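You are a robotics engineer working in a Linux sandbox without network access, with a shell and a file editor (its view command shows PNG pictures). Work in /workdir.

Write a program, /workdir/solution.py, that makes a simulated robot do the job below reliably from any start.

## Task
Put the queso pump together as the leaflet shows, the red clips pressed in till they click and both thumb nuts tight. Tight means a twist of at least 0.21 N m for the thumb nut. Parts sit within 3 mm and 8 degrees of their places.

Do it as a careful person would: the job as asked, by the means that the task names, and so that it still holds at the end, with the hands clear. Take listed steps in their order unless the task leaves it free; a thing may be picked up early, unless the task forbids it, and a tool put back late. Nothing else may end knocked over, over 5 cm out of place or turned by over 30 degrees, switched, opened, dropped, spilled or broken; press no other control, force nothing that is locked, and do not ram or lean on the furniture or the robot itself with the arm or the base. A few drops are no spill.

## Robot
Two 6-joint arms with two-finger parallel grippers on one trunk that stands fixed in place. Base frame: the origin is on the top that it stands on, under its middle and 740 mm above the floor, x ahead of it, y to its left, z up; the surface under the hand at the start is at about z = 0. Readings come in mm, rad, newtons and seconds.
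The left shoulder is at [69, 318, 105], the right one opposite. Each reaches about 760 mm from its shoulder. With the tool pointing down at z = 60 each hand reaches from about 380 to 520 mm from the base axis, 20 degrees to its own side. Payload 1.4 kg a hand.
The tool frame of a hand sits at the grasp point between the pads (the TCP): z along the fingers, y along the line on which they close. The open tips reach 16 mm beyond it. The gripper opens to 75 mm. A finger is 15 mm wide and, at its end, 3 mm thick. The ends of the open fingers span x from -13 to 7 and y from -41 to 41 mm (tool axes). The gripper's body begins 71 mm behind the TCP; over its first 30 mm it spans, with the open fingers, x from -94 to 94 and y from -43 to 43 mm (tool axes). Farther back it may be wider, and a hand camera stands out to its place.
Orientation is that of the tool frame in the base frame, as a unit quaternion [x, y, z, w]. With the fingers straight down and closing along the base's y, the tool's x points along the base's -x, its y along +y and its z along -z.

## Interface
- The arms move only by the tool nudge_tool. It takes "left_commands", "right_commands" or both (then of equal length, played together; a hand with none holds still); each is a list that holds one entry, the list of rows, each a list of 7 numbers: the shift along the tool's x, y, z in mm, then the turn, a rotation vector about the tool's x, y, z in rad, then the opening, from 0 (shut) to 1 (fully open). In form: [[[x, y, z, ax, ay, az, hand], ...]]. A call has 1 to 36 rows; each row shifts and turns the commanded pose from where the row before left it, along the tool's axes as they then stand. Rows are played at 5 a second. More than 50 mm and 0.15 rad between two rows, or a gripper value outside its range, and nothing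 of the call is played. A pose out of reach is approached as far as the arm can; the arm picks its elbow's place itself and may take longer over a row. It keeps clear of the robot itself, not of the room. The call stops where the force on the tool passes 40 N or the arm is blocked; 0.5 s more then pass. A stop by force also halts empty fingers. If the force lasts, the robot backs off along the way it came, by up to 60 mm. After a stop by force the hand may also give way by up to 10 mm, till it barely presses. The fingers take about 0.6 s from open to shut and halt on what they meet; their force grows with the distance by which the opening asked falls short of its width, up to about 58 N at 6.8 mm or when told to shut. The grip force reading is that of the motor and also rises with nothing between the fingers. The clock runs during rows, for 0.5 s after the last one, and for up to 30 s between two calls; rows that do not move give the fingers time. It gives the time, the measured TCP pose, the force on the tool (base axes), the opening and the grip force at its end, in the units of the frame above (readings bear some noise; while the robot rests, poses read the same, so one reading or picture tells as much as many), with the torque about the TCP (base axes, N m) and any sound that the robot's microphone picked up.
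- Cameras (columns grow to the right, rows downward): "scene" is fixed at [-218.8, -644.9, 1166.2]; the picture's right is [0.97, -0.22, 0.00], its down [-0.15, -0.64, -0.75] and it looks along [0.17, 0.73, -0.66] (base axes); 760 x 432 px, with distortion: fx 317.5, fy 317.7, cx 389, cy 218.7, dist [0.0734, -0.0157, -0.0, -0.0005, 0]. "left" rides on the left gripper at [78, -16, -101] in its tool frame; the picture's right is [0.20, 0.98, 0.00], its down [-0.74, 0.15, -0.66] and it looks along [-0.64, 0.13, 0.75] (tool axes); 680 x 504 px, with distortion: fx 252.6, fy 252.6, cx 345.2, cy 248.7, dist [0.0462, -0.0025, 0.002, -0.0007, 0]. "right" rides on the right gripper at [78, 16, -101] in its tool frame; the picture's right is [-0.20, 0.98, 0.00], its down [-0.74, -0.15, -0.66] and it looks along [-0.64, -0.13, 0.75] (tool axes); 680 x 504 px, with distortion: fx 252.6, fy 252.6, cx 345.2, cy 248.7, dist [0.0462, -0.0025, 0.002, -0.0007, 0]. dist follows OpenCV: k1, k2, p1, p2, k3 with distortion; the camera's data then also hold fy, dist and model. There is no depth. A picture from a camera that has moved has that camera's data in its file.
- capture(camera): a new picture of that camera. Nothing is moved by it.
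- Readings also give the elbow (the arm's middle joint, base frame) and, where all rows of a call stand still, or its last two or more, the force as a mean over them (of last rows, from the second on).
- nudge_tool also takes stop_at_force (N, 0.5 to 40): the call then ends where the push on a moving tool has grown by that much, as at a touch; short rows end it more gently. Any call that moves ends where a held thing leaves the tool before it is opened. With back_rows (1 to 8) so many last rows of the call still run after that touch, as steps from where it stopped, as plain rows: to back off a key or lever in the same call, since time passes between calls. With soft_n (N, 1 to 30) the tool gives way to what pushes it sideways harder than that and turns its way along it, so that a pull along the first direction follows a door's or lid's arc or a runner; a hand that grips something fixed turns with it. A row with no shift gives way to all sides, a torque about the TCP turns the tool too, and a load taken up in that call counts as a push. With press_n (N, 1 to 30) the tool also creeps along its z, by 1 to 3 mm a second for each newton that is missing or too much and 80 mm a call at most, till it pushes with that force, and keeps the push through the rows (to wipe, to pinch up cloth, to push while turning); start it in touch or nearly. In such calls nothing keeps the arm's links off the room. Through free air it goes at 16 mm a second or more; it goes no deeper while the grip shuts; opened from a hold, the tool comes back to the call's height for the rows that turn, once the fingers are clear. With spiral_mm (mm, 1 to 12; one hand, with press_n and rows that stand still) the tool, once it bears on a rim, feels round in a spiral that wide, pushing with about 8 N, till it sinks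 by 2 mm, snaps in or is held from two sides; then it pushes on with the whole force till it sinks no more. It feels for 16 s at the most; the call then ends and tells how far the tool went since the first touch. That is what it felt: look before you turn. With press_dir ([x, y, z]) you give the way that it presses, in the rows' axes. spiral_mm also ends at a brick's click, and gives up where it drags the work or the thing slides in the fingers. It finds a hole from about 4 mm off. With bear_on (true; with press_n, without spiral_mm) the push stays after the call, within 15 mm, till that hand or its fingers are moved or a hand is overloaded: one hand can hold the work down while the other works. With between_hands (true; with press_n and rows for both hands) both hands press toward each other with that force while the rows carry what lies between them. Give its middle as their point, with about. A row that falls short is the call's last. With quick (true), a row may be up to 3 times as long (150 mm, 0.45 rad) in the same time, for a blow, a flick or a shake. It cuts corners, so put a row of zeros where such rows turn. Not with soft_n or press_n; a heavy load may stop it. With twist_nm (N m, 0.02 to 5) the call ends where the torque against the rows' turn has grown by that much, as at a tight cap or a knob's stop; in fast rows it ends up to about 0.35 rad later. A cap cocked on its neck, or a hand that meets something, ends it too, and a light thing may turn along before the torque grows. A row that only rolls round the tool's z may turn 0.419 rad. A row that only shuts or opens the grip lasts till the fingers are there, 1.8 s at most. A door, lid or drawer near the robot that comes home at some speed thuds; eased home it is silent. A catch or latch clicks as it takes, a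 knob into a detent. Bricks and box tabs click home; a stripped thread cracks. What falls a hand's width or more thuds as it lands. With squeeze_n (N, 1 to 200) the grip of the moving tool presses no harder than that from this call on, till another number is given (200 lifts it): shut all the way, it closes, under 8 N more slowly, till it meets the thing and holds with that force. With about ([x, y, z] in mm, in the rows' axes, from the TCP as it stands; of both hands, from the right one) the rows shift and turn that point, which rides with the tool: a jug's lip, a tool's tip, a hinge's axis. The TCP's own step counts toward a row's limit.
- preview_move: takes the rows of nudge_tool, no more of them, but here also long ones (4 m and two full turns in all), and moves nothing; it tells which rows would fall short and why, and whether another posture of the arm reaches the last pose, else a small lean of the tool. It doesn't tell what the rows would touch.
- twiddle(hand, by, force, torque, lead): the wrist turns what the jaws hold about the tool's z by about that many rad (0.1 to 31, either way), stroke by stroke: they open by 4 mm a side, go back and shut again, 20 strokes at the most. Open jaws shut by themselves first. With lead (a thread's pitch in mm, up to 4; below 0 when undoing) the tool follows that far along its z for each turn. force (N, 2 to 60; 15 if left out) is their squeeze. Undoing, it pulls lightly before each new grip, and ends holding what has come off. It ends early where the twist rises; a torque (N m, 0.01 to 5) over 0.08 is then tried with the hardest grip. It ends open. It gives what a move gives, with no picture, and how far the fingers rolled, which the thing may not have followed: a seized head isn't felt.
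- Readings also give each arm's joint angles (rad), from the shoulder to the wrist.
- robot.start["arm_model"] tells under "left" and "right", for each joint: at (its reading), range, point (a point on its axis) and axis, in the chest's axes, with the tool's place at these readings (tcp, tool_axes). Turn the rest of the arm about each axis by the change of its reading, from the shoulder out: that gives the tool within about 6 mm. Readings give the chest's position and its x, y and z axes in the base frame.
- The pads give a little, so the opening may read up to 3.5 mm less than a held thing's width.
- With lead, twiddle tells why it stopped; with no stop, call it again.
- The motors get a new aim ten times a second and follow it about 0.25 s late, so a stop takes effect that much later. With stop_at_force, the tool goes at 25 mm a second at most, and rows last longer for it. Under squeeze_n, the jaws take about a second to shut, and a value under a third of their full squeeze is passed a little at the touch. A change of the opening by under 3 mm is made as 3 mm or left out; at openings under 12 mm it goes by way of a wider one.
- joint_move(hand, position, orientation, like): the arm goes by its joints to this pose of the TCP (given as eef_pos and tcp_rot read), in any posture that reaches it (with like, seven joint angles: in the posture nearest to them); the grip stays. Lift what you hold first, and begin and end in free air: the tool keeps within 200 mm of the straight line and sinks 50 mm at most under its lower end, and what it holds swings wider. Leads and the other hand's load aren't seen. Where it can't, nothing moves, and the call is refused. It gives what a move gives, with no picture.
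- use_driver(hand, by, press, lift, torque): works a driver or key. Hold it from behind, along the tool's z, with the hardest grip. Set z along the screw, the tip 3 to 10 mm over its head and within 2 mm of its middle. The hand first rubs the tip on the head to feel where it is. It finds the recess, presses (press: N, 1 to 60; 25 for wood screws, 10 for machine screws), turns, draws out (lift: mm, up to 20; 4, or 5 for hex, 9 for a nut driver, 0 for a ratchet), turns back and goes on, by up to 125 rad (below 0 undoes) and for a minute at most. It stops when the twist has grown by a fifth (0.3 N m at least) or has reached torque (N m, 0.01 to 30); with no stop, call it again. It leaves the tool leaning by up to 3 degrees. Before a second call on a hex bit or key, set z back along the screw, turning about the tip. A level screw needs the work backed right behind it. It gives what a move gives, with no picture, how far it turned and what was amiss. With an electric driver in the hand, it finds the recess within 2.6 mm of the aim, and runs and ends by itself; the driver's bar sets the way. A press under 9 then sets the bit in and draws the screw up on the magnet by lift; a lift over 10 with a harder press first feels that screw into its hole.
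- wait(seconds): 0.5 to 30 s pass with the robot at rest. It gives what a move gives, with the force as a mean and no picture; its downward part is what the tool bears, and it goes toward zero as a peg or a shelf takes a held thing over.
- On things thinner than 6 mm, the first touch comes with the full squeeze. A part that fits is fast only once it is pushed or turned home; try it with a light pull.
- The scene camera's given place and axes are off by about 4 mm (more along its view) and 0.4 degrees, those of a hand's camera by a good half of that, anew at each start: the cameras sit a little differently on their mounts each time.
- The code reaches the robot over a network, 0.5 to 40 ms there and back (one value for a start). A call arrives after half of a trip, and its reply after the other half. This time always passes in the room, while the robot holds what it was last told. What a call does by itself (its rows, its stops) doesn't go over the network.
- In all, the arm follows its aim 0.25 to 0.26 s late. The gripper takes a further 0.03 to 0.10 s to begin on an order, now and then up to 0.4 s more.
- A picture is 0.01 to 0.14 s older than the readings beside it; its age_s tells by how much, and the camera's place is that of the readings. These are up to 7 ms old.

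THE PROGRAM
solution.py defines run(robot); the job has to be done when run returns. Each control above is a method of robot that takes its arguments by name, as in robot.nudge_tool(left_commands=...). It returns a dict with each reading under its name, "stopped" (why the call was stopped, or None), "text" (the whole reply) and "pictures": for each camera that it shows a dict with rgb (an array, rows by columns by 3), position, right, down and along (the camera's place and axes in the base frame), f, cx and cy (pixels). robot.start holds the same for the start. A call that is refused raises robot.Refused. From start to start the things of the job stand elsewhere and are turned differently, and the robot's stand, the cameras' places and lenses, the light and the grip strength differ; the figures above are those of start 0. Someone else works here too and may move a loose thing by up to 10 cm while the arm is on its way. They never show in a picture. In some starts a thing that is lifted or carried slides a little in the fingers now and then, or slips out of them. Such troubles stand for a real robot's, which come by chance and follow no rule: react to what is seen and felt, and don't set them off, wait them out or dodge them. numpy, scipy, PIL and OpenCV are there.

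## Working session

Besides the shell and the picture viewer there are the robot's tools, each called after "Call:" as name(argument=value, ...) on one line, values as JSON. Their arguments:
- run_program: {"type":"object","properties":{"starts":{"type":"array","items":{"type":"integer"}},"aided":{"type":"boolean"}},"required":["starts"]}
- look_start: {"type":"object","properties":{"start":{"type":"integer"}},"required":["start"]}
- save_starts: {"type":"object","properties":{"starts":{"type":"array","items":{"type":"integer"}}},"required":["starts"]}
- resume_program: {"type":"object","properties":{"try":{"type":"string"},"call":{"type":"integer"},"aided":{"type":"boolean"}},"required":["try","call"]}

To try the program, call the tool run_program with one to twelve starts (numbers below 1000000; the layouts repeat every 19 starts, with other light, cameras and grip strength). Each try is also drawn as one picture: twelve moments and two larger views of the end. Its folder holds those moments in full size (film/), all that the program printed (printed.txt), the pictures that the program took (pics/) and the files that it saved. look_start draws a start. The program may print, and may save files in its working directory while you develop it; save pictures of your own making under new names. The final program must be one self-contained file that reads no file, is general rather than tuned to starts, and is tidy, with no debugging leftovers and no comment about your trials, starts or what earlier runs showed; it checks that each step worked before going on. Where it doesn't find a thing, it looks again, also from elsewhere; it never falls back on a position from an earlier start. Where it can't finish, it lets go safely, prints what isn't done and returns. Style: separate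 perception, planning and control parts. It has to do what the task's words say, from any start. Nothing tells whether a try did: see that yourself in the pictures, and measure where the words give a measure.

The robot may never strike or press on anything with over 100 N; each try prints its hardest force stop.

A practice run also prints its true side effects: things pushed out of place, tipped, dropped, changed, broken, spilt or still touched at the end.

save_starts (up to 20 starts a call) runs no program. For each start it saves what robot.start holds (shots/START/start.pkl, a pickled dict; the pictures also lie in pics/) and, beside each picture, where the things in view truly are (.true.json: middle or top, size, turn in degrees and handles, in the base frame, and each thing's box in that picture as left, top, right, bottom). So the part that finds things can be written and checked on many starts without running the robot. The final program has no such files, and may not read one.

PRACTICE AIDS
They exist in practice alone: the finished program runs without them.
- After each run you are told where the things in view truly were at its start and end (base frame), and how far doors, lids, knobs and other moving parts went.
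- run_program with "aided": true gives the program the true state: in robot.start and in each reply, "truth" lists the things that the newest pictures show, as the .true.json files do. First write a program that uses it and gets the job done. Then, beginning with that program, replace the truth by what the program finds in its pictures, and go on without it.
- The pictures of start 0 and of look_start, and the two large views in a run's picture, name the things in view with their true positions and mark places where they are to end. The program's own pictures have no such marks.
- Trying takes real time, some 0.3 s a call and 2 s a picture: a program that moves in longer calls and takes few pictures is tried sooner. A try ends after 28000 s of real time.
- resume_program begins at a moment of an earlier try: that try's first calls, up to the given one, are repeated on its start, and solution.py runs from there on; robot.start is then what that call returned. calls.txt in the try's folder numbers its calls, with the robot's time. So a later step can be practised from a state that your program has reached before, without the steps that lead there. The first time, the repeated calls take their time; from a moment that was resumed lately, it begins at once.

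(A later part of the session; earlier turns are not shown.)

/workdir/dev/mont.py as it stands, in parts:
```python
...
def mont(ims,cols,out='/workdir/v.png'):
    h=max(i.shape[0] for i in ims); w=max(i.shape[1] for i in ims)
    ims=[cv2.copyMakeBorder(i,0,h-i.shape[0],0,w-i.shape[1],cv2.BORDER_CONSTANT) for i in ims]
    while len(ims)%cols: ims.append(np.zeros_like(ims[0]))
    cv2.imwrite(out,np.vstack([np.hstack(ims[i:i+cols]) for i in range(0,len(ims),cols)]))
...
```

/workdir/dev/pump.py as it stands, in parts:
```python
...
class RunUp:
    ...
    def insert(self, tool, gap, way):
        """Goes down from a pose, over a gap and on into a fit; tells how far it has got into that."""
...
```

```bash
cd /workdir && awk -F'[][ ]' '$2>=425 && $2<=560' runs/034_start264/log.txt | grep -v "outright" | cut -c1-170 | head -120; grep "!!" runs/034_start264/log.txt | sed -n 12,60p | cut -c1-120
```

```text
[428 751s]   housing 0.87/465 [ 0.1 -0.3 -0.6] [-0.1 -0.3  0.1]deg
[428 751s]   housing 0.61/713 [0. 0. 0.] [-0.  0.  0.]deg
[428 751s]  at seat cover 0.78 [-0.4  0.   0.7] [0.2 0.2 0.2]deg ['ov109', 'ov110']
[428 751s] DONE cover
[428 751s] choose nut left cost 0.8 seat 0 w 30/44 at [280.  82.  34.] lean 10
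[432 758s]  follow_part nut True 0.88/646 0.84/327 [281.3  80.3  21.5] tilt 0 ov111
[432 758s] inspected nut ['ov112', 'ov113']
[432 758s] choose nut left cost 0.8 seat 0 w 30/44 at [279.  83.  35.] lean 10
[434 761s]  follow_part nut True 0.95/250 0.94/252 [281.8  80.3  21.3] tilt 0 ov114
[434 761s] choose nut left cost 0.5 seat 0 w 30/44 at [280.  83.  35.] lean 10
[436 765s]  land miss [-1.2  0.3 -0.8]
[438 766s]  first_held 0.94/193 [-0.7 -0.  -1.1] [-0.2 -0.2  0. ]deg w 28.5 ov115
[440 768s]  follow_held 0.96/193 0.97/190 [-0.2  0.   0.2] [-0.  -0.1  0. ]deg w 28.5 ov116
[440 768s] places 39 left cost 0.3 seat 1 w 30/44 at [293. 346. 137.] lean 11
[443 775s]   run () tip miss [-0.2  0.   0.4] [-0.2  0.  -0.1]deg F [1.1 1.5 1.6]
[444 775s]  follow_held 0.97/193 0.98/190 [-0.1  0.   0.2] [-0.  -0.1  0. ]deg w 28.5 ov117
[444 775s]   housing 0.73/1780 [0. 0. 0.] [-0.  0.  0.]deg
[446 780s]   run (11.5,) tip miss [  1.    0.2 -11.1] [ 0.4 -0.4  0.2]deg F [3.  2.1 2.6]
[447 782s]   run (13.0,) tip miss [  1.    0.2 -11.2] [ 0.4 -0.5  0.2]deg F [2.1 1.  2.1]
[454 790s]   housing 0.93/672 [0. 0. 0.] [-0.  0.  0.]deg
[454 790s]   housing 0.70/768 [-0.   0.  -0.3] [ 0.5 -0.3  0. ]deg
[454 790s]  at seat nut 0.91 [2.6 1.5 0.1] [-0.2 -0.1  0.5]deg ['ov118', 'ov119']
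[458 799s]   housing 0.72/1689 [0. 0. 0.] [-0. -0. -0.]deg
[458 799s]   housing 0.68/1263 [0. 0. 0.] [-0. -0. -0.]deg
[458 799s]  at seat nut 0.90 [2.6 1.4 0.6] [-0.1 -0.1  0.9]deg ['ov120', 'ov121', 'ov122', 'ov123']
[458 799s] !! nut: it lies 3.0 mm and 0 degrees from its seat
[458 799s] choose nut left cost 0.9 seat 0 w 30/44 at [262. 205.  35.] lean 10
[463 808s]  follow_part nut True 0.85/609 0.81/275 [262.1 205.9  21.4] tilt 0 ov124
[463 808s] inspected nut ['ov125', 'ov126']
[463 808s] choose nut left cost 0.9 seat 0 w 30/44 at [262. 205.  35.] lean 10
[465 811s]  follow_part nut True 0.82/160 0.81/160 [262.  205.4  21.1] tilt 0 ov127
[465 811s] choose nut left cost 0.6 seat 0 w 30/44 at [262. 204.  35.] lean 10
[467 815s]  land miss [-0.1 -0.3 -0.7]
[469 816s]  first_held 0.39/235 [ 0.5 -0.  -1.8] [-0.  -0.2  0. ]deg w 28.9 ov128
[471 819s]  follow_held 0.82/234 0.82/234 [-0.7  0.1 -0.2] [-0.1  0.  -0. ]deg w 28.9 ov129
[471 819s] places 3 left cost 0.4 seat 1 w 30/44 at [295. 345. 136.] lean 11
[474 824s]   run () tip miss [1.  0.5 6.4] [ 0.4 -0.9 -0.3]deg F [ 1.  -1.5  5.6]
[475 824s]  follow_held 0.81/228 0.82/231 [0.  0.1 0. ] [-0.   0.2 -0. ]deg w 28.9 ov130
[475 824s]   housing 0.86/1707 [0. 0. 0.] [-0. -0. -0.]deg
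[477 829s]   run () tip miss [0.5 0.6 5.9] [ 0.2 -1.1  0.2]deg F [ 0.5 -3.  11. ]
[478 829s]  follow_held 0.76/234 0.77/234 [ 0.1 -0.1 -0.1] [ 0.1 -0.1  0. ]deg w 28.9 ov131
[478 829s]   housing 0.86/1711 [0. 0. 0.] [-0. -0. -0.]deg
[480 833s]   run () tip miss [0.7 0.7 5.9] [ 0.5 -1.2 -0.3]deg F [-0.7 -2.9 12.8]
[481 833s]  follow_held 0.71/234 0.73/232 [ 0.1 -0.1 -0.1] [ 0.  -0.1  0. ]deg w 28.9 ov132
[481 833s]   housing 0.86/1711 [0. 0. 0.] [-0. -0. -0.]deg
[483 837s]   run () tip miss [0.7 1.3 5.3] [ 0.7 -0.6  0.2]deg F [-1.  -3.7 17.2]
[484 837s]  follow_held 0.75/235 0.77/238 [ 0.   0.  -0.2] [ 0.1 -0.4  0. ]deg w 28.9 ov133
[484 837s]   housing 0.87/1697 [0. 0. 0.] [-0. -0. -0.]deg
[486 842s]   run (11.5,) tip miss [0.6 2.3 0.4] [ 0.5 -1.5 -0.3]deg F [-4.3 -6.5 23.8]
[487 847s]   wiggle (3,) [297.9 349.6 154.2] F [-5.2 -3.1 21.9]
[488 851s]   wiggle (5,) [300.2 352.1 154.1] F [-4.1 -2.1 20.5]
[489 855s]   wiggle (7,) [301.5 353.3 154. ] F [-4.1 -1.5 20.8]
[489 855s] !! nut: it sticks 11 mm above its seat
[492 858s]  follow_held 0.53/231 0.84/236 [-0.2  0.  -2.9] [ 0.1 -4.1  0. ]deg w 29.3 ov134
[492 858s] places 4 left cost 2.0 seat 1 w 30/42 at [295. 345. 133.] lean 15
[496 864s]   run () tip miss [1.  0.3 6.7] [ 0.5 -0.8 -0.2]deg F [ 0.  -2.3  6.6]
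[497 864s]  follow_held 0.75/235 0.75/232 [-0.1  0.   0. ] [ 0. -0.  0.]deg w 29.3 ov135
[497 864s]   housing 0.83/1727 [0. 0. 0.] [-0. -0. -0.]deg
[499 868s]   run () tip miss [0.5 1.2 6.2] [ 0.2 -1.3 -0.2]deg F [-0.6 -3.5  9.7]
[500 868s]  follow_held 0.73/236 0.72/236 [ 0.1  0.  -0.1] [-0.2 -0.  -0. ]deg w 29.3 ov136
[500 868s]   housing 0.83/1734 [0. 0. 0.] [-0. -0. -0.]deg
[502 872s]   run () tip miss [0.5 1.6 5.8] [ 0.9 -0.8  0.3]deg F [-0.6 -3.1 12.7]
[503 872s]  follow_held 0.76/236 0.77/236 [-0.  -0.1 -0.1] [-0.  -0.3 -0. ]deg w 29.3 ov137
[503 872s]   housing 0.83/1714 [0. 0. 0.] [-0. -0. -0.]deg
[505 877s]   run () tip miss [0.7 1.8 5.8] [ 0.6 -0.9 -0. ]deg F [-2.3 -4.  15.1]
[506 877s]  follow_held 0.73/236 0.73/232 [-0.  0. -0.] [ 0.  -0.2  0. ]deg w 29.3 ov138
[506 877s]   housing 0.82/1704 [0. 0. 0.] [-0. -0. -0.]deg
[508 882s]   run (11.5,) tip miss [0.7 2.3 1.3] [ 0.8 -1.7 -0.7]deg F [-5.5 -7.1 24.5]
[509 886s]   wiggle (3,) [296.8 347.6 152.5] F [-6.4 -4.7 21.7]
[510 890s]   wiggle (5,) [297.1 348.6 151.8] F [-4.8 -3.9 21.3]
[511 895s]   wiggle (7,) [297.8 350.5 150.6] F [-4.4 -2.7 19.8]
[511 895s] !! nut: it sticks 11 mm above its seat
[514 898s]  follow_held 0.56/235 0.84/237 [ 0.2  0.1 -3.1] [ 0.1 -2.4  0. ]deg w 29.3 ov139
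[514 898s] places 25 left cost 6.1 seat None w 30/42 at [259. 524.  27.] lean 18
[518 912s]  follow_held 0.86/237 0.86/234 [-0.  -0.1 -0. ] [ 0.1 -0.2  0. ]deg w 29.3 ov140
[521 917s] choose nut left cost 0.8 seat 0 w 30/44 at [256. 522.  35.] lean 10
[526 923s]  follow_part nut True 0.88/655 0.85/330 [259.  522.1  21.4] tilt 0 ov141
[526 923s] inspected nut ['ov142', 'ov143']
[526 923s] choose nut left cost 0.6 seat 0 w 30/44 at [261. 520.  35.] lean 10
[528 926s]  follow_part nut True 0.83/249 0.83/252 [258.4 522.9  21.3] tilt 0 ov144
[528 926s] choose nut left cost 0.5 seat 0 w 30/44 at [260. 521.  35.] lean 10
[530 930s]  land miss [-0.4  0.7 -0.2]
[532 932s]  first_held 0.73/192 [-0.4  0.1 -1.7] [-0.3 -0.1  0.1]deg w 28.5 ov145
[534 933s]  follow_held 0.82/191 0.82/191 [-0.1  0.1  0.1] [ 0.2  0.2 -0. ]deg w 28.5 ov146
[534 933s] places 22 left cost 0.3 seat 1 w 30/44 at [292. 344. 136.] lean 12
[538 942s]   run () tip miss [ 0.5 -0.7  6.4] [-0.1 -1.  -0.2]deg F [1.8 0.8 6.4]
[539 942s]  follow_held 0.62/195 0.44/263 [ 0.1  0.  -0.1] [ 0.1 -0.1 -0. ]deg w 28.5 ov147
[539 942s]   housing 0.53/1489 [ 0.  -0.  -0.3] [ 0.1 -0.1 -0. ]deg
[541 946s]   run () tip miss [ 2.5 -1.4  6.5] [-0.1 -1.5  0. ]deg F [ 0.7  0.9 10.4]
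[542 946s]  follow_held 0.65/194 0.52/207 [ 0.  -0.1 -0. ] [-0.1  0.1  0. ]deg w 28.5 ov148
[542 946s]   housing 0.54/1504 [0. 0. 0.] [-0. -0.  0.]deg
[544 950s]   run () tip miss [ 2.3 -1.5  6. ] [-0.3 -1.4 -0.2]deg F [ 0.8  0.6 14.4]
[545 950s]  follow_held 0.70/191 0.69/191 [ 0.  0. -0.] [ 0.1  0.1 -0. ]deg w 28.5 ov149
[545 950s]   housing 0.52/1516 [0. 0. 0.] [-0. -0.  0.]deg
[547 955s]   run () tip miss [ 2.4 -1.7  5.7] [ 0.1 -1.4  0. ]deg F [ 0.3 -0.1 18.3]
[548 955s]  follow_held 0.65/194 0.66/195 [ 0.1 -0.  -0.1] [-0.1 -0.1  0. ]deg w 28.5 ov150
[548 955s]   housing 0.51/1481 [0. 0. 0.] [-0. -0.  0.]deg
[550 960s]   run (11.5,) tip miss [ 2.  -1.3  1.2] [-0.1 -2.2 -0.2]deg F [-1.9 -1.5 26.4]
[551 964s]   wiggle (3,) [288.8 345.1 154.2] F [-1.4  0.8 26.5]
[552 969s]   wiggle (5,) [289.3 346.  154.1] F [-3.5 -2.2 25.4]
[553 973s]   wiggle (7,) [290.2 345.9 153.9] F [-3.3 -1.2 24.4]
[553 973s] !! nut: it sticks 11 mm above its seat
[556 976s]  follow_held 0.19/191 0.66/194 [-0.2  0.1 -2.5] [-1.5  2.8  0.3]deg w 28.5 ov151
[556 976s] places 4 left cost 1.4 seat 1 w 30/44 at [286. 348. 133.] lean 15
[560 984s]   run () tip miss [ 0.7 -0.8  6.3] [ 0.1 -1.1  0.3]deg F [0.6 1.  6.7]
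[762 1381s] !! nut: it sticks 16 mm above its seat
[800 1454s] !! nut: it sticks 11 mm above its seat
[822 1497s] !! nut: it sticks 12 mm above its seat
[844 1537s] !! nut: it sticks 12 mm above its seat
[883 1607s] !! nut: it sticks 9 mm above its seat
[923 1683s] !! nut: the fingers shut to 42 mm beside the nut
[1085 1989s] !! nut: it catches on something
[1108 2041s] !! nut: it catches on something
[1131 2093s] !! nut: it catches on something
[1154 2146s] !! nut: it catches on something
[1177 2200s] !! nut: it catches on something
[1200 2250s] !! nut: it catches on something
[1218 2295s] !! nut: it has slipped in the fingers
[1236 2330s] !! nut: it is not where it was
[1248 2346s] !! nut: it is not where it was
[1288 2422s] !! nut: no grasp reaches it, and it cannot be pushed
[1293 2443s] !! nut: no grasp reaches it, and it cannot be pushed
[1297 2455s] !! nut: it is not where it was
[1308 2481s] !! nut: no grasp reaches it, and it cannot be pushed
[1312 2492s] !! nut: no grasp reaches it, and it cannot be pushed
[1316 2503s] !! nut: it is not where it was
[1326 2526s] !! nut: it is not where it was
[1337 2552s] !! nut: it is not where it was
[1337 2552s] !! the nut could not be put in
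[1338 2560s] !! not done: nut
```

```bash
cd /workdir && cat dev/mont.py dev/ck.py; ls dev; python3 - <<'E'
import sys,cv2; sys.path.insert(0,'/workdir/dev')
from mont import *
ims=[cv2.imread(f'/workdir/runs/034_start239/ov/{n:03d}.jpg') for n in (45,46,47,57,59,60)]+[cv2.imread(f'/workdir/runs/034_start262/ov/{n:03d}.jpg') for n in (43,44,45)]
mont(ims,3)
E
```

```text
import cv2,numpy as np,pickle,sys
def mont(ims,cols,out='/workdir/v.png'):
    h=max(i.shape[0] for i in ims); w=max(i.shape[1] for i in ims)
    ims=[cv2.copyMakeBorder(i,0,h-i.shape[0],0,w-i.shape[1],cv2.BORDER_CONSTANT) for i in ims]
    while len(ims)%cols: ims.append(np.zeros_like(ims[0]))
    cv2.imwrite(out,np.vstack([np.hstack(ims[i:i+cols]) for i in range(0,len(ims),cols)]))
def up(im,f): return cv2.resize(im,None,fx=f,fy=f,interpolation=cv2.INTER_CUBIC)
def bgr(pic): return np.ascontiguousarray(pic['rgb'][:,:,::-1])
def flip(im): return cv2.rotate(im,cv2.ROTATE_180)
def gam(im,g=0.6): return (255*(im/255.)**g).astype(np.uint8)
def snaps(run,name=None): return [e for e in pickle.load(open(f'/workdir/runs/{run}/log.pkl','rb')) if e['kind']=='snap' and (name is None or e['name']==name)]
def zoom(pic,x0,y0,x1,y1,f,g=0.7,grid=20):
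    """crop of the 180-degree flipped picture, with ticks in flipped pixel coordinates"""
    im=up(gam(flip(bgr(pic)),g)[y0:y1,x0:x1],f)
    for x in range((x0//grid+1)*grid,x1,grid):
        X=int((x-x0+.5)*f); cv2.line(im,(X,0),(X,8),(0,255,255)); cv2.putText(im,str(x),(X-12,20),0,0.4,(0,255,255))
    for y in range((y0//grid+1)*grid,y1,grid):
        Y=int((y-y0+.5)*f); cv2.line(im,(0,Y),(8,Y),(0,255,255)); cv2.putText(im,str(y),(10,Y+4),0,0.4,(0,255,255))
    return im

def scatter(sets,xl,yl,title='',size=420):
    """sets: (x,y,colour or values,(lo,hi))"""
    im=np.full((size,size,3),255,np.uint8); f=lambda v,l:(np.asarray(v)-l[0])/(l[1]-l[0])*(size-1)
    for l,ax in ((xl,0),(yl,1)):
        step=10 if l[1]-l[0]<130 else 25 if l[1]-l[0]<330 else 50
        for v in np.arange(np.ceil(l[0]/step)*step,l[1],step):
            p=int(f(v,l)); 
            if ax==0: cv2.line(im,(p,0),(p,size),(225,)*3); cv2.putText(im,f'{v:.0f}',(p,size-3),0,.33,(0,0,0))
            else: cv2.line(im,(0,size-1-p),(size,size-1-p),(225,)*3); cv2.putText(im,f'{v:.0f}',(1,size-1-p),0,.33,(0,0,0))
    for x,y,c,*r in sets:
        cols=cv2.applyColorMap(np.clip((np.asarray(c)-r[0][0])/(r[0][1]-r[0][0])*255,0,255).astype('u1')[:,None],cv2.COLORMAP_JET)[:,0] if r else [c]*len(x)
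        for a,b,k in zip(f(x,xl),f(y,yl),cols): cv2.circle(im,(int(a),size-1-int(b)),1,tuple(int(v) for v in k),-1)
    cv2.putText(im,title,(40,14),0,.45,(0,0,0)); return im
import sys; sys.path.insert(0,'/workdir/dev')
import pump as P; from pump import *; import pickle,glob,time,hook,os
from mont import mont,up,gam,flip
from data import draw
np.set_printoptions(precision=2,suppress=True,linewidth=190)
class R:
    n=0
    class Refused(Exception): pass
    def preview_move(s,**k): return {'text':''}
def load(path):
    d=hook.Dev.__new__(hook.Dev); d.G=vars(P); d.robot=R(); return d.load(path if os.path.exists(path) else sorted(glob.glob('/workdir/runs/'+path))[0])
from hook import fix
P.ArmModel.handicap=0.0
def files(pat): return sorted(glob.glob('/workdir/runs/'+pat))
def short(f): return f.split('/')[-2][:3]+'s'+f.split('/')[-2].split('start')[1]+':'+f.split('_')[-3 if 'seat' in f or 'picked' in f else -2]
def st(a,b,p): d=step_between(a,b,p); return f'{d[3:].round(1)} {(d[:3]/DEG).round(1)}'
def picture_at(run,call,job):
    """the picture of a capture call, placed by the arm's model in a checkpoint"""
    import json; from PIL import Image
    caps=[int(l.split()[0]) for l in open(f'/workdir/runs/{run}/calls.txt') if l.strip().endswith('capture')]
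    fs=sorted((f for f in glob.glob(f'/workdir/runs/{run}/pics/*.png') if not os.path.basename(f).startswith('000')),key=lambda f:int(os.path.basename(f).split('_')[0]))
    f=fs[caps.index(call)]; shot=json.load(open(f[:-3]+'json')); shot['rgb']=np.array(Image.open(f).convert('RGB'))
    arm=job.crew.arms[f.split('_')[-1][:-4]]; tool=stated_pose(shot)@inverse(arm.model.mount); q=arm.model.solve(tool)
    for _ in range(8):
        T=link_frames(q)[6]; want=shift(-FOOT[arm.side])@tool; q=q+np.linalg.solve(jacobian(q),step_between(T,want,np.zeros(3)))
    return Picture(shot,arm.model,q,np.zeros(6),arm.width)
__pycache__
arm0.py
ba.py
ba0.py
ba1.py
ba2.py
ba3.py
ba4.py
both.sh
cal1.py
cal11.pkl
cal2.py
cam.py
ck.py
data.py
fake.py
fing.py
fr.py
h_clip.py
h_collect.py
h_job.py
h_near.py
h_nut.py
h_prev.py
h_res.py
h_tube.py
hook.py
kin.py
lay.py
mont.py
ov.py
pics.py
pump.py
pump_old.py
rec.py
res.py
sights.pkl
t_board.py
t_board2.py
t_cal.py
t_cloth.py
t_cloth2.py
t_far.py
t_model.py
t_near.py
t_parts.py
t_plan.py
t_push.py
t_rad.py
t_route.py
t_seat.py
t_self.py
t_self2.py
t_sight.py
t_sv.py
t_tube.py
t_twin.py
t_why.py
t_why2.py
t_why3.py
t_x.py
watch.py
x11.pkl
```

View /workdir/v.png

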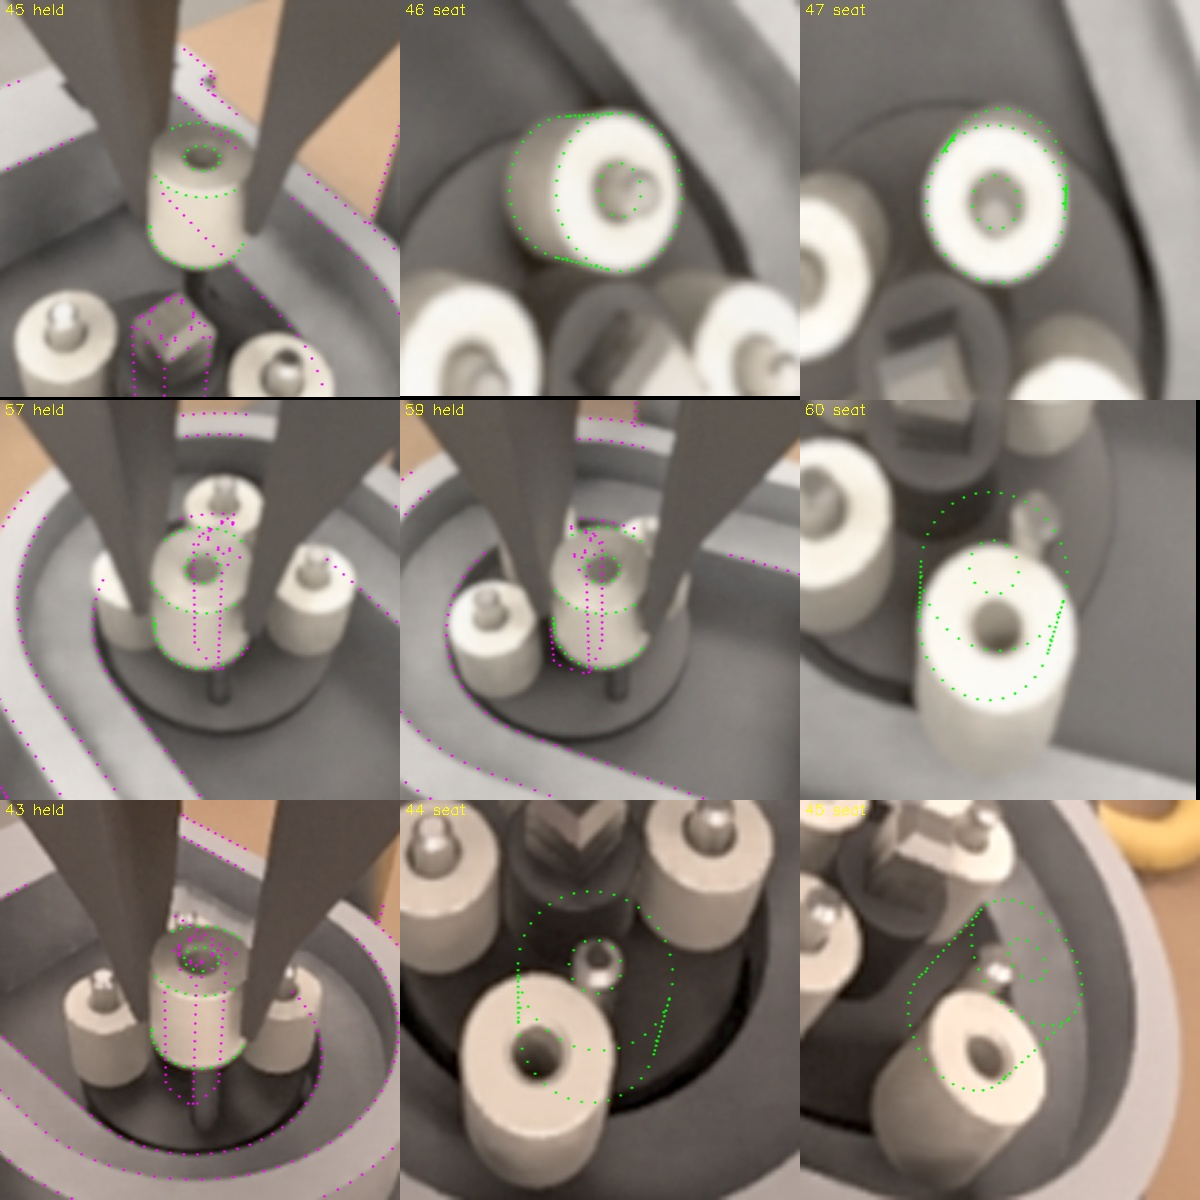

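```bash
cd /workdir && grep -n "reply" runs/034_start264/log.txt | grep -v "snap\|click" | cut -c1-200 | head; awk -F'[][ ]' '($2>=885 && $2<=935) || ($2>=1060 && $2<=1090) || ($2>=1205 && $2<=1340)' runs/034_start264/log.txt | grep -v "outright\|  run \|twist\|housing 0\|follow_held" | cut -c1-150 | head -110
```

```text
689:[907 1652s]   reply stopped in row 1 (left hand): the force on the tool passed its limit at 60 N (the readings are from after the stop); the commanded pose is now the measured one {}
709:[951 1736s]   reply None {'heard': 'thud'}
710:[952 1739s]   reply None {'heard': 'thud, thud'}
831:[1218 2295s]   reply stopped in row 5 (left hand): the held thing left the tool; the commanded pose is now the measured one {}
[886 1610s] places 21 left cost 1.8 seat 1 w 30/42 at [296. 347. 132.] lean 13
[903 1642s]   wiggle (3,) [296.7 350.9 150.8] F [-4.4  0.9 27.8]
[904 1646s]   wiggle (5,) [299.3 350.7 141.5] F [-3.3  0.6 21.7]
[905 1650s]   wiggle (7,) [299.6 350.6 137.4] F [-3.8 -1.  18.9]
[907 1652s]   reply stopped in row 1 (left hand): the force on the tool passed its limit at 60 N (the readings are from after the stop); the commanded
[914 1661s]  at seat nut 0.55 [-0.1 -0.1  0.1] [-1.1 -1.3 -0.2]deg ['ov237', 'ov238']
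[914 1661s] DONE nut
[922 1677s]  land miss [-5.8 -1.6  0. ]
[923 1683s] !! nut: the fingers shut to 42 mm beside the nut
[929 1692s]  at seat nut 0.50 [0.1 0.3 0.5] [-0.1 -0.2 -0.4]deg ['ov239', 'ov240']
[933 1699s]  land miss [ 0.3 -0.7  0.6]
[1064 1954s]   tighten True
[1069 1963s]  at seat nut 0.95 [0.1 0.1 0.6] [-0.2 -0.4 -0.1]deg ['ov241', 'ov242']
[1069 1963s] DONE nut
[1069 1963s] choose nut left cost 2.2 seat 0 w 30/44 at [293. 345. 144.] lean 22
[1073 1968s]  follow_part nut True 0.28/647 0.94/313 [300.4 349.9 125.4] tilt 2 ov243
[1073 1968s] inspected nut ['ov244', 'ov245']
[1073 1968s] choose nut left cost 2.2 seat 0 w 30/44 at [295. 349. 138.] lean 22
[1075 1973s]  follow_part nut True 0.96/192 0.96/189 [300.7 350.3 124.5] tilt 2 ov246
[1075 1973s] choose nut left cost 2.0 seat 0 w 30/44 at [296. 348. 137.] lean 22
[1077 1977s]  land miss [-0.5  0.1  0.5]
[1079 1979s]  first_held 0.96/215 [-0.2  0.1  0.3] [0.  0.3 0. ]deg w 28.9 ov247
[1085 1989s] !! nut: it catches on something
[1207 2264s] housing again [232.1 353.5  11.3] 89.1
[1207 2264s] choose nut left cost 2.9 seat 0 w 30/44 at [295. 351. 139.] lean 22
[1211 2283s]  follow_part nut True 0.31/511 0.95/212 [300.1 349.1 124.9] tilt 2 ov279
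[1211 2283s] inspected nut ['ov280', 'ov281']
[1211 2283s] choose nut left cost 2.9 seat 0 w 30/44 at [294. 350. 140.] lean 22
[1211 2283s] choose_push None
[1213 2287s]  follow_part nut True 0.95/225 0.95/225 [300.7 350.2 124.5] tilt 2 ov282
[1213 2287s] choose nut left cost 2.6 seat 0 w 30/44 at [295. 351. 139.] lean 22
[1215 2291s]  land miss [0.7 0.1 0.2]
[1217 2293s]  first_held 0.93/216 [ 0.6  0.2 -0.3] [-0.   0.4  0. ]deg w 28.9 ov283
[1218 2295s]   reply stopped in row 5 (left hand): the held thing left the tool; the commanded pose is now the measured one {}
[1218 2295s] !! nut: it has slipped in the fingers
[1232 2323s] hunt nut True [251.  34.  24.]
[1232 2323s] choose nut left cost 6.6 seat 0 w 30/44 at [251.  34.  38.] lean 4
[1236 2330s]  follow_part nut False 0.09/758 0.14/327 [250.8  33.9  24.1] tilt 36 ov284
[1236 2330s] !! nut: it is not where it was
[1243 2338s] hunt nut True [162. 184.  25.]
[1243 2338s] choose nut left cost 11.7 seat 0 w 30/42 at [156. 184.  36.] lean 14
[1248 2346s]  follow_part nut False 0.23/952 0.15/544 [161.9 183.9  25.3] tilt 104 ov285
[1248 2346s] !! nut: it is not where it was
[1256 2358s] hunt nut True [213. 266.  30.]
[1256 2358s] choose nut None
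[1260 2371s]  follow_part nut True 0.36/198 0.88/131 [218.4 263.3  30.8] tilt 103 ov286
[1260 2371s] inspected nut ['ov287', 'ov288']
[1260 2371s] choose nut None
[1260 2371s] choose_push None
[1288 2422s]   calib [6, 7]
[1288 2422s]   calib [6, 8]
[1288 2422s]   calib [6, 8]
[1288 2422s] far arm [ 0.1 -0.2  0.5  1.8 -0.4 -1.1  0.  -0.9  0. ] [12.7  2.7 -4.9]
[1288 2422s] choose nut None
[1288 2422s] choose_push None
[1288 2422s] !! nut: no grasp reaches it, and it cannot be pushed
[1288 2422s] choose nut None
[1293 2443s]  follow_part nut True 0.59/165 0.73/40 [217.8 266.7  29.5] tilt 83 ov289
[1293 2443s] inspected nut ['ov290', 'ov291']
[1293 2443s] choose nut None
[1293 2443s] choose_push None
[1293 2443s] !! nut: no grasp reaches it, and it cannot be pushed
[1293 2443s] choose nut None
[1297 2455s]  follow_part nut False 0.00/0 0.00/0 [217.8 266.7  29.5] tilt 83 ov292
[1297 2455s] !! nut: it is not where it was
[1304 2468s] hunt nut True [233. 259.  27.]
[1304 2468s] choose nut None
[1308 2481s]  follow_part nut True 0.73/124 0.53/71 [236.9 266.8  27.4] tilt 99 ov293
[1308 2481s] inspected nut ['ov294', 'ov295']
[1308 2481s] choose nut None
[1308 2481s] choose_push None
[1308 2481s] !! nut: no grasp reaches it, and it cannot be pushed
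[1308 2481s] choose nut None
[1312 2492s]  follow_part nut True 0.52/221 0.81/44 [229.5 264.5  27.1] tilt 101 ov296
[1312 2492s] inspected nut ['ov297', 'ov298']
[1312 2492s] choose nut None
[1312 2492s] choose_push None
[1312 2492s] !! nut: no grasp reaches it, and it cannot be pushed
[1312 2492s] choose nut None
[1316 2503s]  follow_part nut False 0.71/169 0.42/117 [229.5 264.5  27.1] tilt 101 ov299
[1316 2503s] !! nut: it is not where it was
[1322 2512s] hunt nut True [223. 259.  41.]
[1322 2512s] choose nut None
[1326 2526s]  follow_part nut False 0.34/249 0.15/115 [222.9 258.8  40.8] tilt 55 ov300
[1326 2526s] !! nut: it is not where it was
[1333 2537s] hunt nut True [146. 270.  23.]
[1333 2537s] choose nut None
[1337 2552s]  follow_part nut False 0.22/325 0.41/89 [145.9 269.8  23.3] tilt 74 ov301
[1337 2552s] !! nut: it is not where it was
[1337 2552s] !! the nut could not be put in
[1338 2560s] !! not done: nut
```

```bash
cd /workdir && cat src/46_parts.py; sed -n 1,185p src/55_grasping.py
```

```text
# ----------------------------------------------------------------------------------------------
# Perception: loose parts
# ----------------------------------------------------------------------------------------------

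def has_colour(name, colours):
    """Which cells of a laid-out picture have a colour; white and black go by the surroundings."""
    red, green, blue = np.moveaxis(colours, -1, 0)
    if name == 'red':
        return (red > 1.76 * green) & (red > 1.62 * blue)
    if name == 'blue':
        return (blue > 1.46 * red) & (blue > 1.19 * green)
    if name == 'golden':
        return (green > 1.55 * blue) & (red > 0.93 * green) & (red < 1.67 * green)
    if name == 'white':
        surroundings = cv2.morphologyEx(green, cv2.MORPH_OPEN, np.ones((17, 17)))
        return (green > 1.25 * surroundings) & (red < 1.14 * blue) & (blue < 1.35 * red)
    surroundings = cv2.morphologyEx(green, cv2.MORPH_CLOSE, np.ones((37, 37)))
    black = (green < 0.66 * surroundings) & (red < 1.2 * blue) & (blue < 1.4 * red)
    return black if name == 'black' else black | has_colour('golden', colours)


class Mosaic:
    """Pictures of an area, laid out as seen from above."""

    def __init__(self, pictures, site, area, cell=2.0):
        self.grid, self.views = Grid(*area, cell), []
        self.floor = BOARD_TOP * np.clip(1 + site.inside_board(self.grid.places) / 18, 0, 1)
        coarse = Grid(*area, 6.0)
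        points = np.dstack([coarse.places, site.surface(coarse.places) + 12])
        for picture in pictures:
            shown = coarse.lay_out(picture, points[..., 2], site.furniture)[1]
            weight = shown * np.minimum(1, 250 / norm(points - picture.eye, axis=2)) ** 2
            self.views.append((picture, cv2.resize(weight.astype('f4'), self.floor.shape[::-1])))

    def share(self, colour, heights, doubt=0.15):
        """For each cell, the share of the views in which it has a colour; near views count more."""
        points = np.dstack([self.grid.places, np.broadcast_to(heights, self.floor.shape)])
        votes, views = 0.0, doubt
        for picture, weight in self.views:
            pixels = picture.pixels(points[::3, ::3])
            pixels = cv2.warpAffine(pixels, np.eye(2, 3) * 3, weight.shape[::-1], borderMode=cv2.BORDER_REPLICATE)
            votes, views = votes + weight * has_colour(colour, picture.colours(pixels)), views + weight
        return (votes / views).astype('f4')


def find_cloth(pictures, site):
    """Layers of the large red heap: they reach as far as the views leave room for it."""
    centre = place_of(site.board)[:2]
    mosaic = Mosaic(pictures, site, (centre - (400, 800), centre + (200, 620)), 6.0)
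    heaps, below = [], 1
    for height in range(10, 150, 25):
        red = cv2.morphologyEx((mosaic.share('red', height, 0.005) > 0.45).astype('u1'),
                               cv2.MORPH_CLOSE, np.ones((5, 5)))
        below = cv2.morphologyEx(red & below, cv2.MORPH_OPEN, np.ones((5, 5) if heaps else (11, 11)))
        for outline in cv2.findContours(below, cv2.RETR_EXTERNAL, cv2.CHAIN_APPROX_SIMPLE)[0]:
            heaps.append((mosaic.grid.places[outline[:, 0, 1], outline[:, 0, 0]], height + 12))
        below = cv2.erode(below, np.ones((3, 3)))
    return heaps


def search_parts(kind, count, mosaic, site):
    """Looks for up to so many more parts of a kind, and enters them in the site."""
    grid, pictures = mosaic.grid, [picture for picture, _ in mosaic.views]
    colour, marks, height = kind.mark
    share = mosaic.share(colour, (BOARD_TOP if kind.large else mosaic.floor) + height)
    taken = [apply(part.pose, solid) for part in site.parts for solid in part.kind.body.solids]
    taken += [apply(site.leaflet @ shift(-18 * X), LEAFLET.corners)]
    taken += [ring(62, around(12), pillar) for pillar in PILLARS]
    for corners in taken + [outline for outline, _ in site.heaps if colour == 'red']:
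        grid.clear(share, corners[:, :2])
    inner = grid.stamp(marks, norm(np.vstack(marks), axis=1).max() + 16)
    outer = cv2.dilate(inner, np.ones((13, 13))) - cv2.dilate(inner, np.ones((5, 5)))
    pattern = inner / inner.sum() - outer / outer.sum()
    fits = []
    for _ in range(count + 7):
        score, spot = grid.best_match(share, pattern, around(90) if kind.large else [0])
        if score < 0.12 or sum(fit.support > 0.6 for fit in fits) == count:
            break
        fit = locate(kind, spot, pictures, site)
        known = [part.middle for part in site.parts] + [apply(other.pose, kind.body.middle) for other in fits]
        if fit and all(norm(middle - apply(fit.pose, kind.body.middle)) > 12 for middle in known):
            fits.append(fit)
            grid.clear(share, apply(fit.pose, kind.body.corners)[:, :2])
        for mark in marks:
            grid.clear(share, apply(spot, lifted(mark, 0))[:, :2])
    site.parts += [Part(kind, fit.pose) for fit in sorted(fits, key=lambda fit: -fit.support)[:count]]


def best_views(middle, radius, pictures, screens, count=4):
    """The nearest pictures that show most of a ball, from directions that differ."""
    probes = middle + 0.6 * radius * np.vstack([np.eye(3), -np.eye(3)[:2], np.zeros(3)])
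    toward = np.array([picture.eye for picture in pictures]) - middle
    worth = np.array([picture.shows(probes, screens).mean() ** 3 for picture in pictures]) / norm(toward, axis=1)
    worth[worth < max(0.3 * worth.max(), 4e-4)] = 0
    chosen = []
    while len(chosen) < count and worth.any():
        best = worth.argmax()
        chosen.append(pictures[best])
        worth *= np.clip(norm(unit(toward) - unit(toward[best]), axis=1) / 0.5, 0, 1)
    return chosen


def likeliest(body, poses, pictures, reach, screens=(), count=4):
    """Those of some poses whose edges match best, each shifted by up to reach (x, y, z) to do so."""
    offsets = np.stack(np.meshgrid(*(np.linspace(-r, r, 2 * round(r / 1.5) + 1) for r in reach)), -1).reshape(-1, 3)
    middles = apply(poses, body.middle)
    totals = np.zeros((len(poses), len(offsets)))
    for picture in pictures:
        moves = np.round(picture.pixels(middles.mean(0) + offsets) - picture.pixels(middles.mean(0))).astype(int)
        search = EdgeSearch(picture, np.vstack(picture.pixels(apply(poses, body.corners))), np.abs(moves).max() + 1)
        for total, pose in zip(totals, poses):
            _, pixels, normals, lengths = picture.edges_of(body, pose, screens)
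            scores = cv2.dilate(search.scores(pixels, normals, lengths), np.ones((2, 2))) - 0.3 * lengths.sum()
            total += scores[moves[:, 1] + search.reach, moves[:, 0] + search.reach]
    return [shift(offsets[totals[best].argmax()]) @ poses[best] for best in np.argsort(-totals.max(1))[:count]]


def at_rest(kind, fit, pictures, screens, site):
    """A fit made again on the condition that the part rests flat; None if it doesn't."""
    ups = [fit.pose[:3, :3] @ kind.symmetries[:, :3, :3] @ rest[2, :3] for rest in kind.rests]
    up = max(np.vstack(ups), key=lambda direction: direction[2])
    middle = apply(fit.pose, kind.body.middle)
    if not kind.alike and abs(fit.pose[2, 2]) < 0.5:
        up = unit(Z - fit.pose[:3, 2] * fit.pose[2, 2])
    flat = site.settled(kind, moved(fit.pose, np.r_[turn_of(turn_between(up, Z)), 0, 0, 0], middle))
    if up[2] < np.cos(14 * DEG) or norm(apply(flat, kind.body.middle) - middle) > 8:
        return None
    resting = fit_edges(kind.body, flat, pictures, (0.003, 0.003, 0.2, 8, 8, 0.5), (4, 3, 2, 2), screens)
    return resting if resting.support > fit.support - 0.06 else None


def above_ground(kind, fit, pictures, screens, site):
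    """A fit made again, nearer to the camera, if it has the part sticking in the ground."""
    depth = site.depth(kind, fit.pose)
    if depth < 1:
        return fit
    toward = unit(np.mean([picture.eye for picture in pictures], 0) - place_of(fit.pose))
    return fit_edges(kind.body, shift(depth * toward / toward[2]) @ fit.pose, pictures,
                     (0.06, 0.06, 0.1, 3, 3, 0.4), (4, 3, 2, 2), screens)


def truest_twin(kind, fit, pictures, screens):
    """Of a fit and those of the turns that look much like it, the one that is borne out best."""
    about = shift(kind.body.middle)
    fits = [fit_edges(kind.body, fit.pose @ about @ twin @ inverse(about), pictures,
                      (0.1, 0.1, 0.1, 3, 3, 3), (4, 3, 2, 2), screens)
            for twin in kind.twins]
    return max([fit] + fits, key=lambda other: other.merit)


def locate(kind, spot, pictures, site):
    """The fit of a part that lies about a spot, however it is turned; None if there is none."""
    body = kind.body
    middle = apply(spot, body.middle * kind.large) * (1, 1, 0)
    middle[2] = site.surface(middle) + body.middle[2]
    screens = site.screens(middle)
    views = best_views(middle, body.radius, pictures, screens)
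    if not views:
        return None
    if kind.large:
        flat = turn(Z, yaw_of(spot) + np.array([-3, 0, 3, 177, 180, 183]) * DEG)
        leaning = np.vstack([turn(axis, 6 * DEG) @ flat[1::3] for axis in lifted(ring(1, around(6)), 0)])
    else:
        flat, leaning = kind.lying(12 * DEG), kind.tumbled(20 * DEG)
    best = Fit(spot)
    for turns, reach in ((flat, (9, 9, 3)), (leaning, (9, 9, 6))):
        best = best_fit(body, site.settled(kind, kind.laid(turns, middle, 0)), views, reach, screens, best)
        if best.support > 0.6 and abs(site.inside_board(middle)) > body.radius + 8:
            break
    else:
        nudged = [moved(best.pose, np.r_[axis, 0, 0, 0], apply(best.pose, body.middle))
                  for axis in np.vstack([np.eye(3), -np.eye(3)]) * 2.5 / body.radius]
        best = best_fit(body, np.array(nudged), views, (3, 3, 3), screens, best)
    best = truest_twin(kind, best, views, screens)
    resting = at_rest(kind, best, views, screens, site)
    propped = abs(site.inside_board(middle)) < body.radius + 8
    if best.support < (kind.plain if resting or propped or kind.large else 0.72):
        return None
    best = resting or above_ground(kind, best, views, screens, site)
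    if kind is COVER:
        best.pose = max(best.pose, best.pose @ turn(Z, np.pi), key=lambda pose: skirt_shine(pose, pictures, screens))
    return best


def best_fit(body, poses, views, reach, screens, rival):
    fits = [fit_edges(body, pose, views, (0.25, 0.25, 0.25, 5, 5, 5), (4, 3, 3, 2, 2), screens)
            for pose in likeliest(body, poses, views[:3], reach, screens)]
    return max(fits + [rival], key=lambda fit: fit.merit)


def skirt_shine(pose, pictures, screens):
    """How clearly a line shows on the cover's plate where its skirt would lie behind it."""
    def skirt(radius):
        half = np.vstack([ring(radius, np.linspace(25, 60, 20) * DEG),
                          np.c_[np.linspace(-50, -25, 20), np.full(20, radius)]])
        return apply(pose, lifted(np.vstack([half, half * (1, -1)]), 24))
    lines = np.array([skirt(radius) for radius in (47, 51, 53, 57)])
    shine = 0.0
    for picture in best_views(apply(pose, 24 * Z), 60, pictures, screens, 6):
        inner, first, second, outer = np.log(picture.sample(picture.pixels(lines))[..., 2] + 5)
        shine += np.clip(first + second - inner - outer, -0.05, 0.05)[picture.shows(lines[1], screens)].sum() ** 2
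    return shine
# ----------------------------------------------------------------------------------------------
# Planning: grasps, and places to put a part down and take it anew
# ----------------------------------------------------------------------------------------------

@dataclass(eq=False)
class Reach:
    """An arm at a part: the part's pose, the grasp, and how far the fingers may open there."""
    cost: float
    side: str = None
    pose: np.ndarray = None
    grasp: Grasp = None
    opening: float = None
    seat: int = None
    lift: float = 0.0                # how far above its place the part has to be let go

    @property
    def tool(self):
        return self.pose @ self.grasp.pose


def is_awkward(reach):
    """Whether there is no reach, or one that leaves the fingers next to no room."""
    return not reach or reach.opening - reach.grasp.width < 6


class Reaches:
    """What it costs one arm to have a part in each of some poses with each of some grasps."""

    # the slack of the open fingers, their gap beside and below, and the cost of each fit
    FITS = ((14, 4, 2.0, 0.0), (12, 3, 0.8, 0.5), (7, 2, 0.8, 1.2), (5, 1, 0.3, 3.0))

    def __init__(self, navigator, kind, poses, grasps, rise, slant=6 * DEG, mounting=False):
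        """The arm must also get higher by rise; the fingers' line may leave the level by slant."""
        self.side, self.grasps = navigator.model.side, grasps
        self.poses = poses[:, None] @ kind.symmetries
        tools = self.poses[:, :, None] @ np.array([grasp.pose for grasp in grasps])
        lean, tip = np.pi - tilt_of(tools), np.arcsin(np.abs(tools[..., 2, 1]).clip(0, 1))
        upright = self.poses[..., None, 2, 2] > (0.9 if mounting and not kind.reversible else -2)
        index = np.nonzero((lean < 62 * DEG) & (tip < slant) & upright)
        tools = tools[index]
        postures = np.array([navigator.model.solve(shift(up * way_up(tools)) @ tools) for up in (0, rise / 2, rise)])
        costs = (np.array([grasp.cost + mounting * grasp.mounting_cost for grasp in grasps])[index[2]]
                 + (lean[index] / (24 * DEG if mounting else 45 * DEG)) ** 3 + (tip[index] / (20 * DEG)) ** 2
                 + 0.04 / np.maximum(navigator.model.room(postures).min(0), 0.03) + navigator.model.handicap)
        self.index, self.postures = index, postures[-1]
        widths = np.array([grasp.width for grasp in grasps])[index[2]]
        waiting = navigator.in_reach(postures).all(0)
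        self.costs, self.openings = np.full(lean.shape, np.inf), np.zeros(lean.shape)
        for slack, beside, below, cost in self.FITS:
            for width in np.unique(widths[waiting]):
                free = waiting & (widths == width)
                for height in postures[::2]:
                    free[free] = navigator.free(height[free], width + slack, beside, below)
                waiting &= ~free
                found = tuple(axis[free] for axis in index)
                self.costs[found], self.openings[found] = costs[free] + cost, width + slack

    def by_pose(self, onward):
        """For each pose the least cost, given what each grasp costs from there on."""
        return (self.costs.min(1) + onward).min(1, initial=np.inf)

    def by_grasp(self, onward):
        """For each grasp the least cost, given what each pose costs from there on."""
        return (self.costs.min(1) + np.reshape(onward, (-1, 1))).min(0, initial=np.inf)

    def cheapest(self, onward=0.0, arm=None, count=25):
        """The cheapest reaches; onward is added to the table of costs, as is the arm's way there."""
        costs = self.costs + onward
        if arm and arm.side == self.side:
            costs = costs + np.minimum(self.ways(arm.aim), 0.4)
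        elif arm:
            costs = costs + 0.8
        order = np.argsort(costs, axis=None)[:count]
        return [Reach(costs[index], self.side, self.poses[index[:2]], self.grasps[index[2]],
                      self.openings[index], index[0])
                for index in zip(*np.unravel_index(order, costs.shape)) if np.isfinite(costs[index])]

    def ways(self, joints):
        ways = np.zeros(self.costs.shape)
        ways[self.index] = 1.5 * np.nan_to_num(np.abs(self.postures - joints).max(1))
        return ways


class Planner:
    """Finds the cheapest chain of grasps that brings a part of one kind to an open seat."""

    REGRASP = 3.0
    GOOD_ENOUGH = 6.0
    LIFTS = (0.0, 2.0, 4.5)          # how far above its place a part may be let go
    SLIDES = (8.0, 12.0, 15.0)       # and one that slides down a pin from there

    def __init__(self, site, navigators, kind):
        self.site, self.navigators, self.kind = site, navigators, kind
        self.open_seats, self.terrain = site.open_seats(kind), next(iter(navigators.values())).terrain

    def at_seats(self, side, grasps, lift=0.0):
        seats = shift(lift * Z) @ np.array([self.site.seat(self.kind, index) for index in self.open_seats])
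        return Reaches(self.navigators[side], self.kind, seats, grasps, self.kind.entry + 10 - lift, mounting=True)

    def at_stops(self, side, grasps, lift=0.0):
        return Reaches(self.navigators[side], self.kind, shift(lift * Z) @ self.stops, grasps, 25)

    def spots(self):
        """Roomy places on the board, spread over what the arms reach with ease."""
        centre = place_of(self.site.board)[:2]
        places = Grid(centre - (260, 320), centre + (60, 320), 10.0).places.reshape(-1, 2)
        room = np.zeros(len(places))
        for radius in range(25, 110, 15):
            room[self.terrain.height_near(places, radius) < BOARD_TOP + 3] = radius
        room[self.site.inside_board(places) < 45] = 0
        if self.kind in AFTER_TUBE:
            room[self.site.to_tube(places) < 55] = 0
        radii = np.array([norm(places - navigator.model.foot[:2, 3], axis=1) for navigator in self.navigators.values()])
        spots = []
        for wanted in [*np.abs(radii - 260), *np.abs(radii - 340), *np.abs(radii - 300), radii.max(0), radii.max(0)]:
            worth = np.where(room >= 40, room - 0.4 * wanted, -np.inf)
            if np.isfinite(worth.max()):
                spots.append(places[worth.argmax()])
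                room[norm(places - spots[-1], axis=1) < 70] = 0
        return spots

    @cached_property
    def stops(self):
        """The poses in which the part may be put down on its way."""
        turns = self.kind.lying(30 * DEG)
        poses = np.vstack([self.kind.laid(turns, spot, BOARD_TOP) for spot in self.spots()] + [np.zeros((0, 4, 4))])
        return poses[self.terrain.clears(apply(poses, self.kind.skin), 8, -2)]

    @cached_property
    def mounting(self):
        """For each arm, what it costs to put the part in with each grasp."""
        return {side: self.at_seats(side, self.kind.grasps).by_grasp(0) for side in self.navigators}

    @cached_property
    def by_stops(self):
        """The cost still to come at each stop, and with each grasp of each arm."""
        tables = {side: self.at_stops(side, self.kind.grasps) for side in self.navigators}
        holding = dict(self.mounting)
        for _ in range(4):
            lying = self.REGRASP + np.min([tables[side].by_pose(holding[side]) for side in tables], axis=0)
            holding = {side: np.minimum(holding[side], tables[side].by_grasp(lying)) for side in tables}
        return lying, holding

    def picks(self, pose, sides, working):
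        """The best ways to take the part where it lies."""
        tables = [Reaches(self.navigators[side], self.kind, self.kind.tidied(pose)[None],
                          self.kind.grasps, 25, 40 * DEG)
                  for side in sides or self.navigators]
        reaches = [reach for table in tables for reach in table.cheapest(self.mounting[table.side], working)]
        if not any(reach.cost < self.GOOD_ENOUGH for reach in reaches) and len(self.stops):
            reaches = [reach for table in tables for reach in table.cheapest(self.by_stops[1][table.side], working)]
        return reaches

    def places(self, arm, grasp, to_seat=True):
        """Where best to take the part that an arm holds: to a seat, or to a stop."""
        def lowered(reaches, lift, seats):
            return [replace(reach, cost=reach.cost + min(lift / 2, np.sqrt(lift)), pose=shift(-lift * Z) @ reach.pose,
                            seat=seats and seats[reach.seat], lift=lift) for reach in reaches]

        reaches = []
        for lift in self.LIFTS + self.SLIDES * self.kind.slides if to_seat else ():
            reaches += lowered(self.at_seats(arm.side, [grasp], lift).cheapest(), lift, self.open_seats)
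        if not any(reach.cost < self.GOOD_ENOUGH for reach in reaches) and len(self.stops):
            onward = np.minimum(self.by_stops[0], 50)[:, None, None]
            for lift in self.LIFTS:
                reaches += lowered(self.at_stops(arm.side, [grasp], lift).cheapest(onward), lift, None)
        return sorted(reaches, key=lambda reach: reach.cost)

    def stroke(self, seat, working):
        """The best stroke for a nut: an arm, its opening, and the tool's poses in clockwise order."""
        best, grasps = (np.inf,), [grasp for grasp in self.kind.grasps if not grasp.cost]
        turns = replace(self.kind, alike=72)
        for side, navigator in self.navigators.items():
            table = Reaches(navigator, turns, (seat @ shift(2 * Z))[None], grasps, 24, mounting=True)
            for steps in range(2, turns.alike // 2 + 1):
                runs = (np.arange(turns.alike)[:, None] - np.arange(steps + 1)) % turns.alike
                costs = table.costs[0, runs].max(1) + turns.alike / steps + 0.5 * (side != working.side)
                first, which = np.unravel_index(costs.argmin(), costs.shape)
                if costs[first, which] < best[0]:
                    best = (costs[first, which], side, table.openings[0, runs[first], which].min(),
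                            table.poses[0, runs[first]] @ grasps[which].pose)
        if len(best) == 1:
            raise Setback('no hand can turn it')
        return best[1:]
```

```bash
cd /workdir && ls runs/034_start264/film; python3 - <<'E'
import sys,cv2,glob; sys.path.insert(0,'/workdir/dev')
from mont import *
fs=sorted(glob.glob('/workdir/runs/034_start264/film/*.png'))
ims=[]
for f in [fs[0],fs[8],fs[9],fs[10],fs[11]]:
    im=cv2.imread(f); cv2.putText(im,f.split('/')[-1],(4,14),0,.5,(0,255,255)); ims.append(im)
mont(ims,2)
E
grep -l "far arm" runs/03*/log.txt
```

```text
00_0s.png
01_55s.png
02_142s.png
03_253s.png
04_394s.png
05_602s.png
06_874s.png
07_1081s.png
08_1341s.png
09_1739s.png
10_2139s.png
11_2560s.png
runs/031_start228/log.txt
runs/034_start264/log.txt
```

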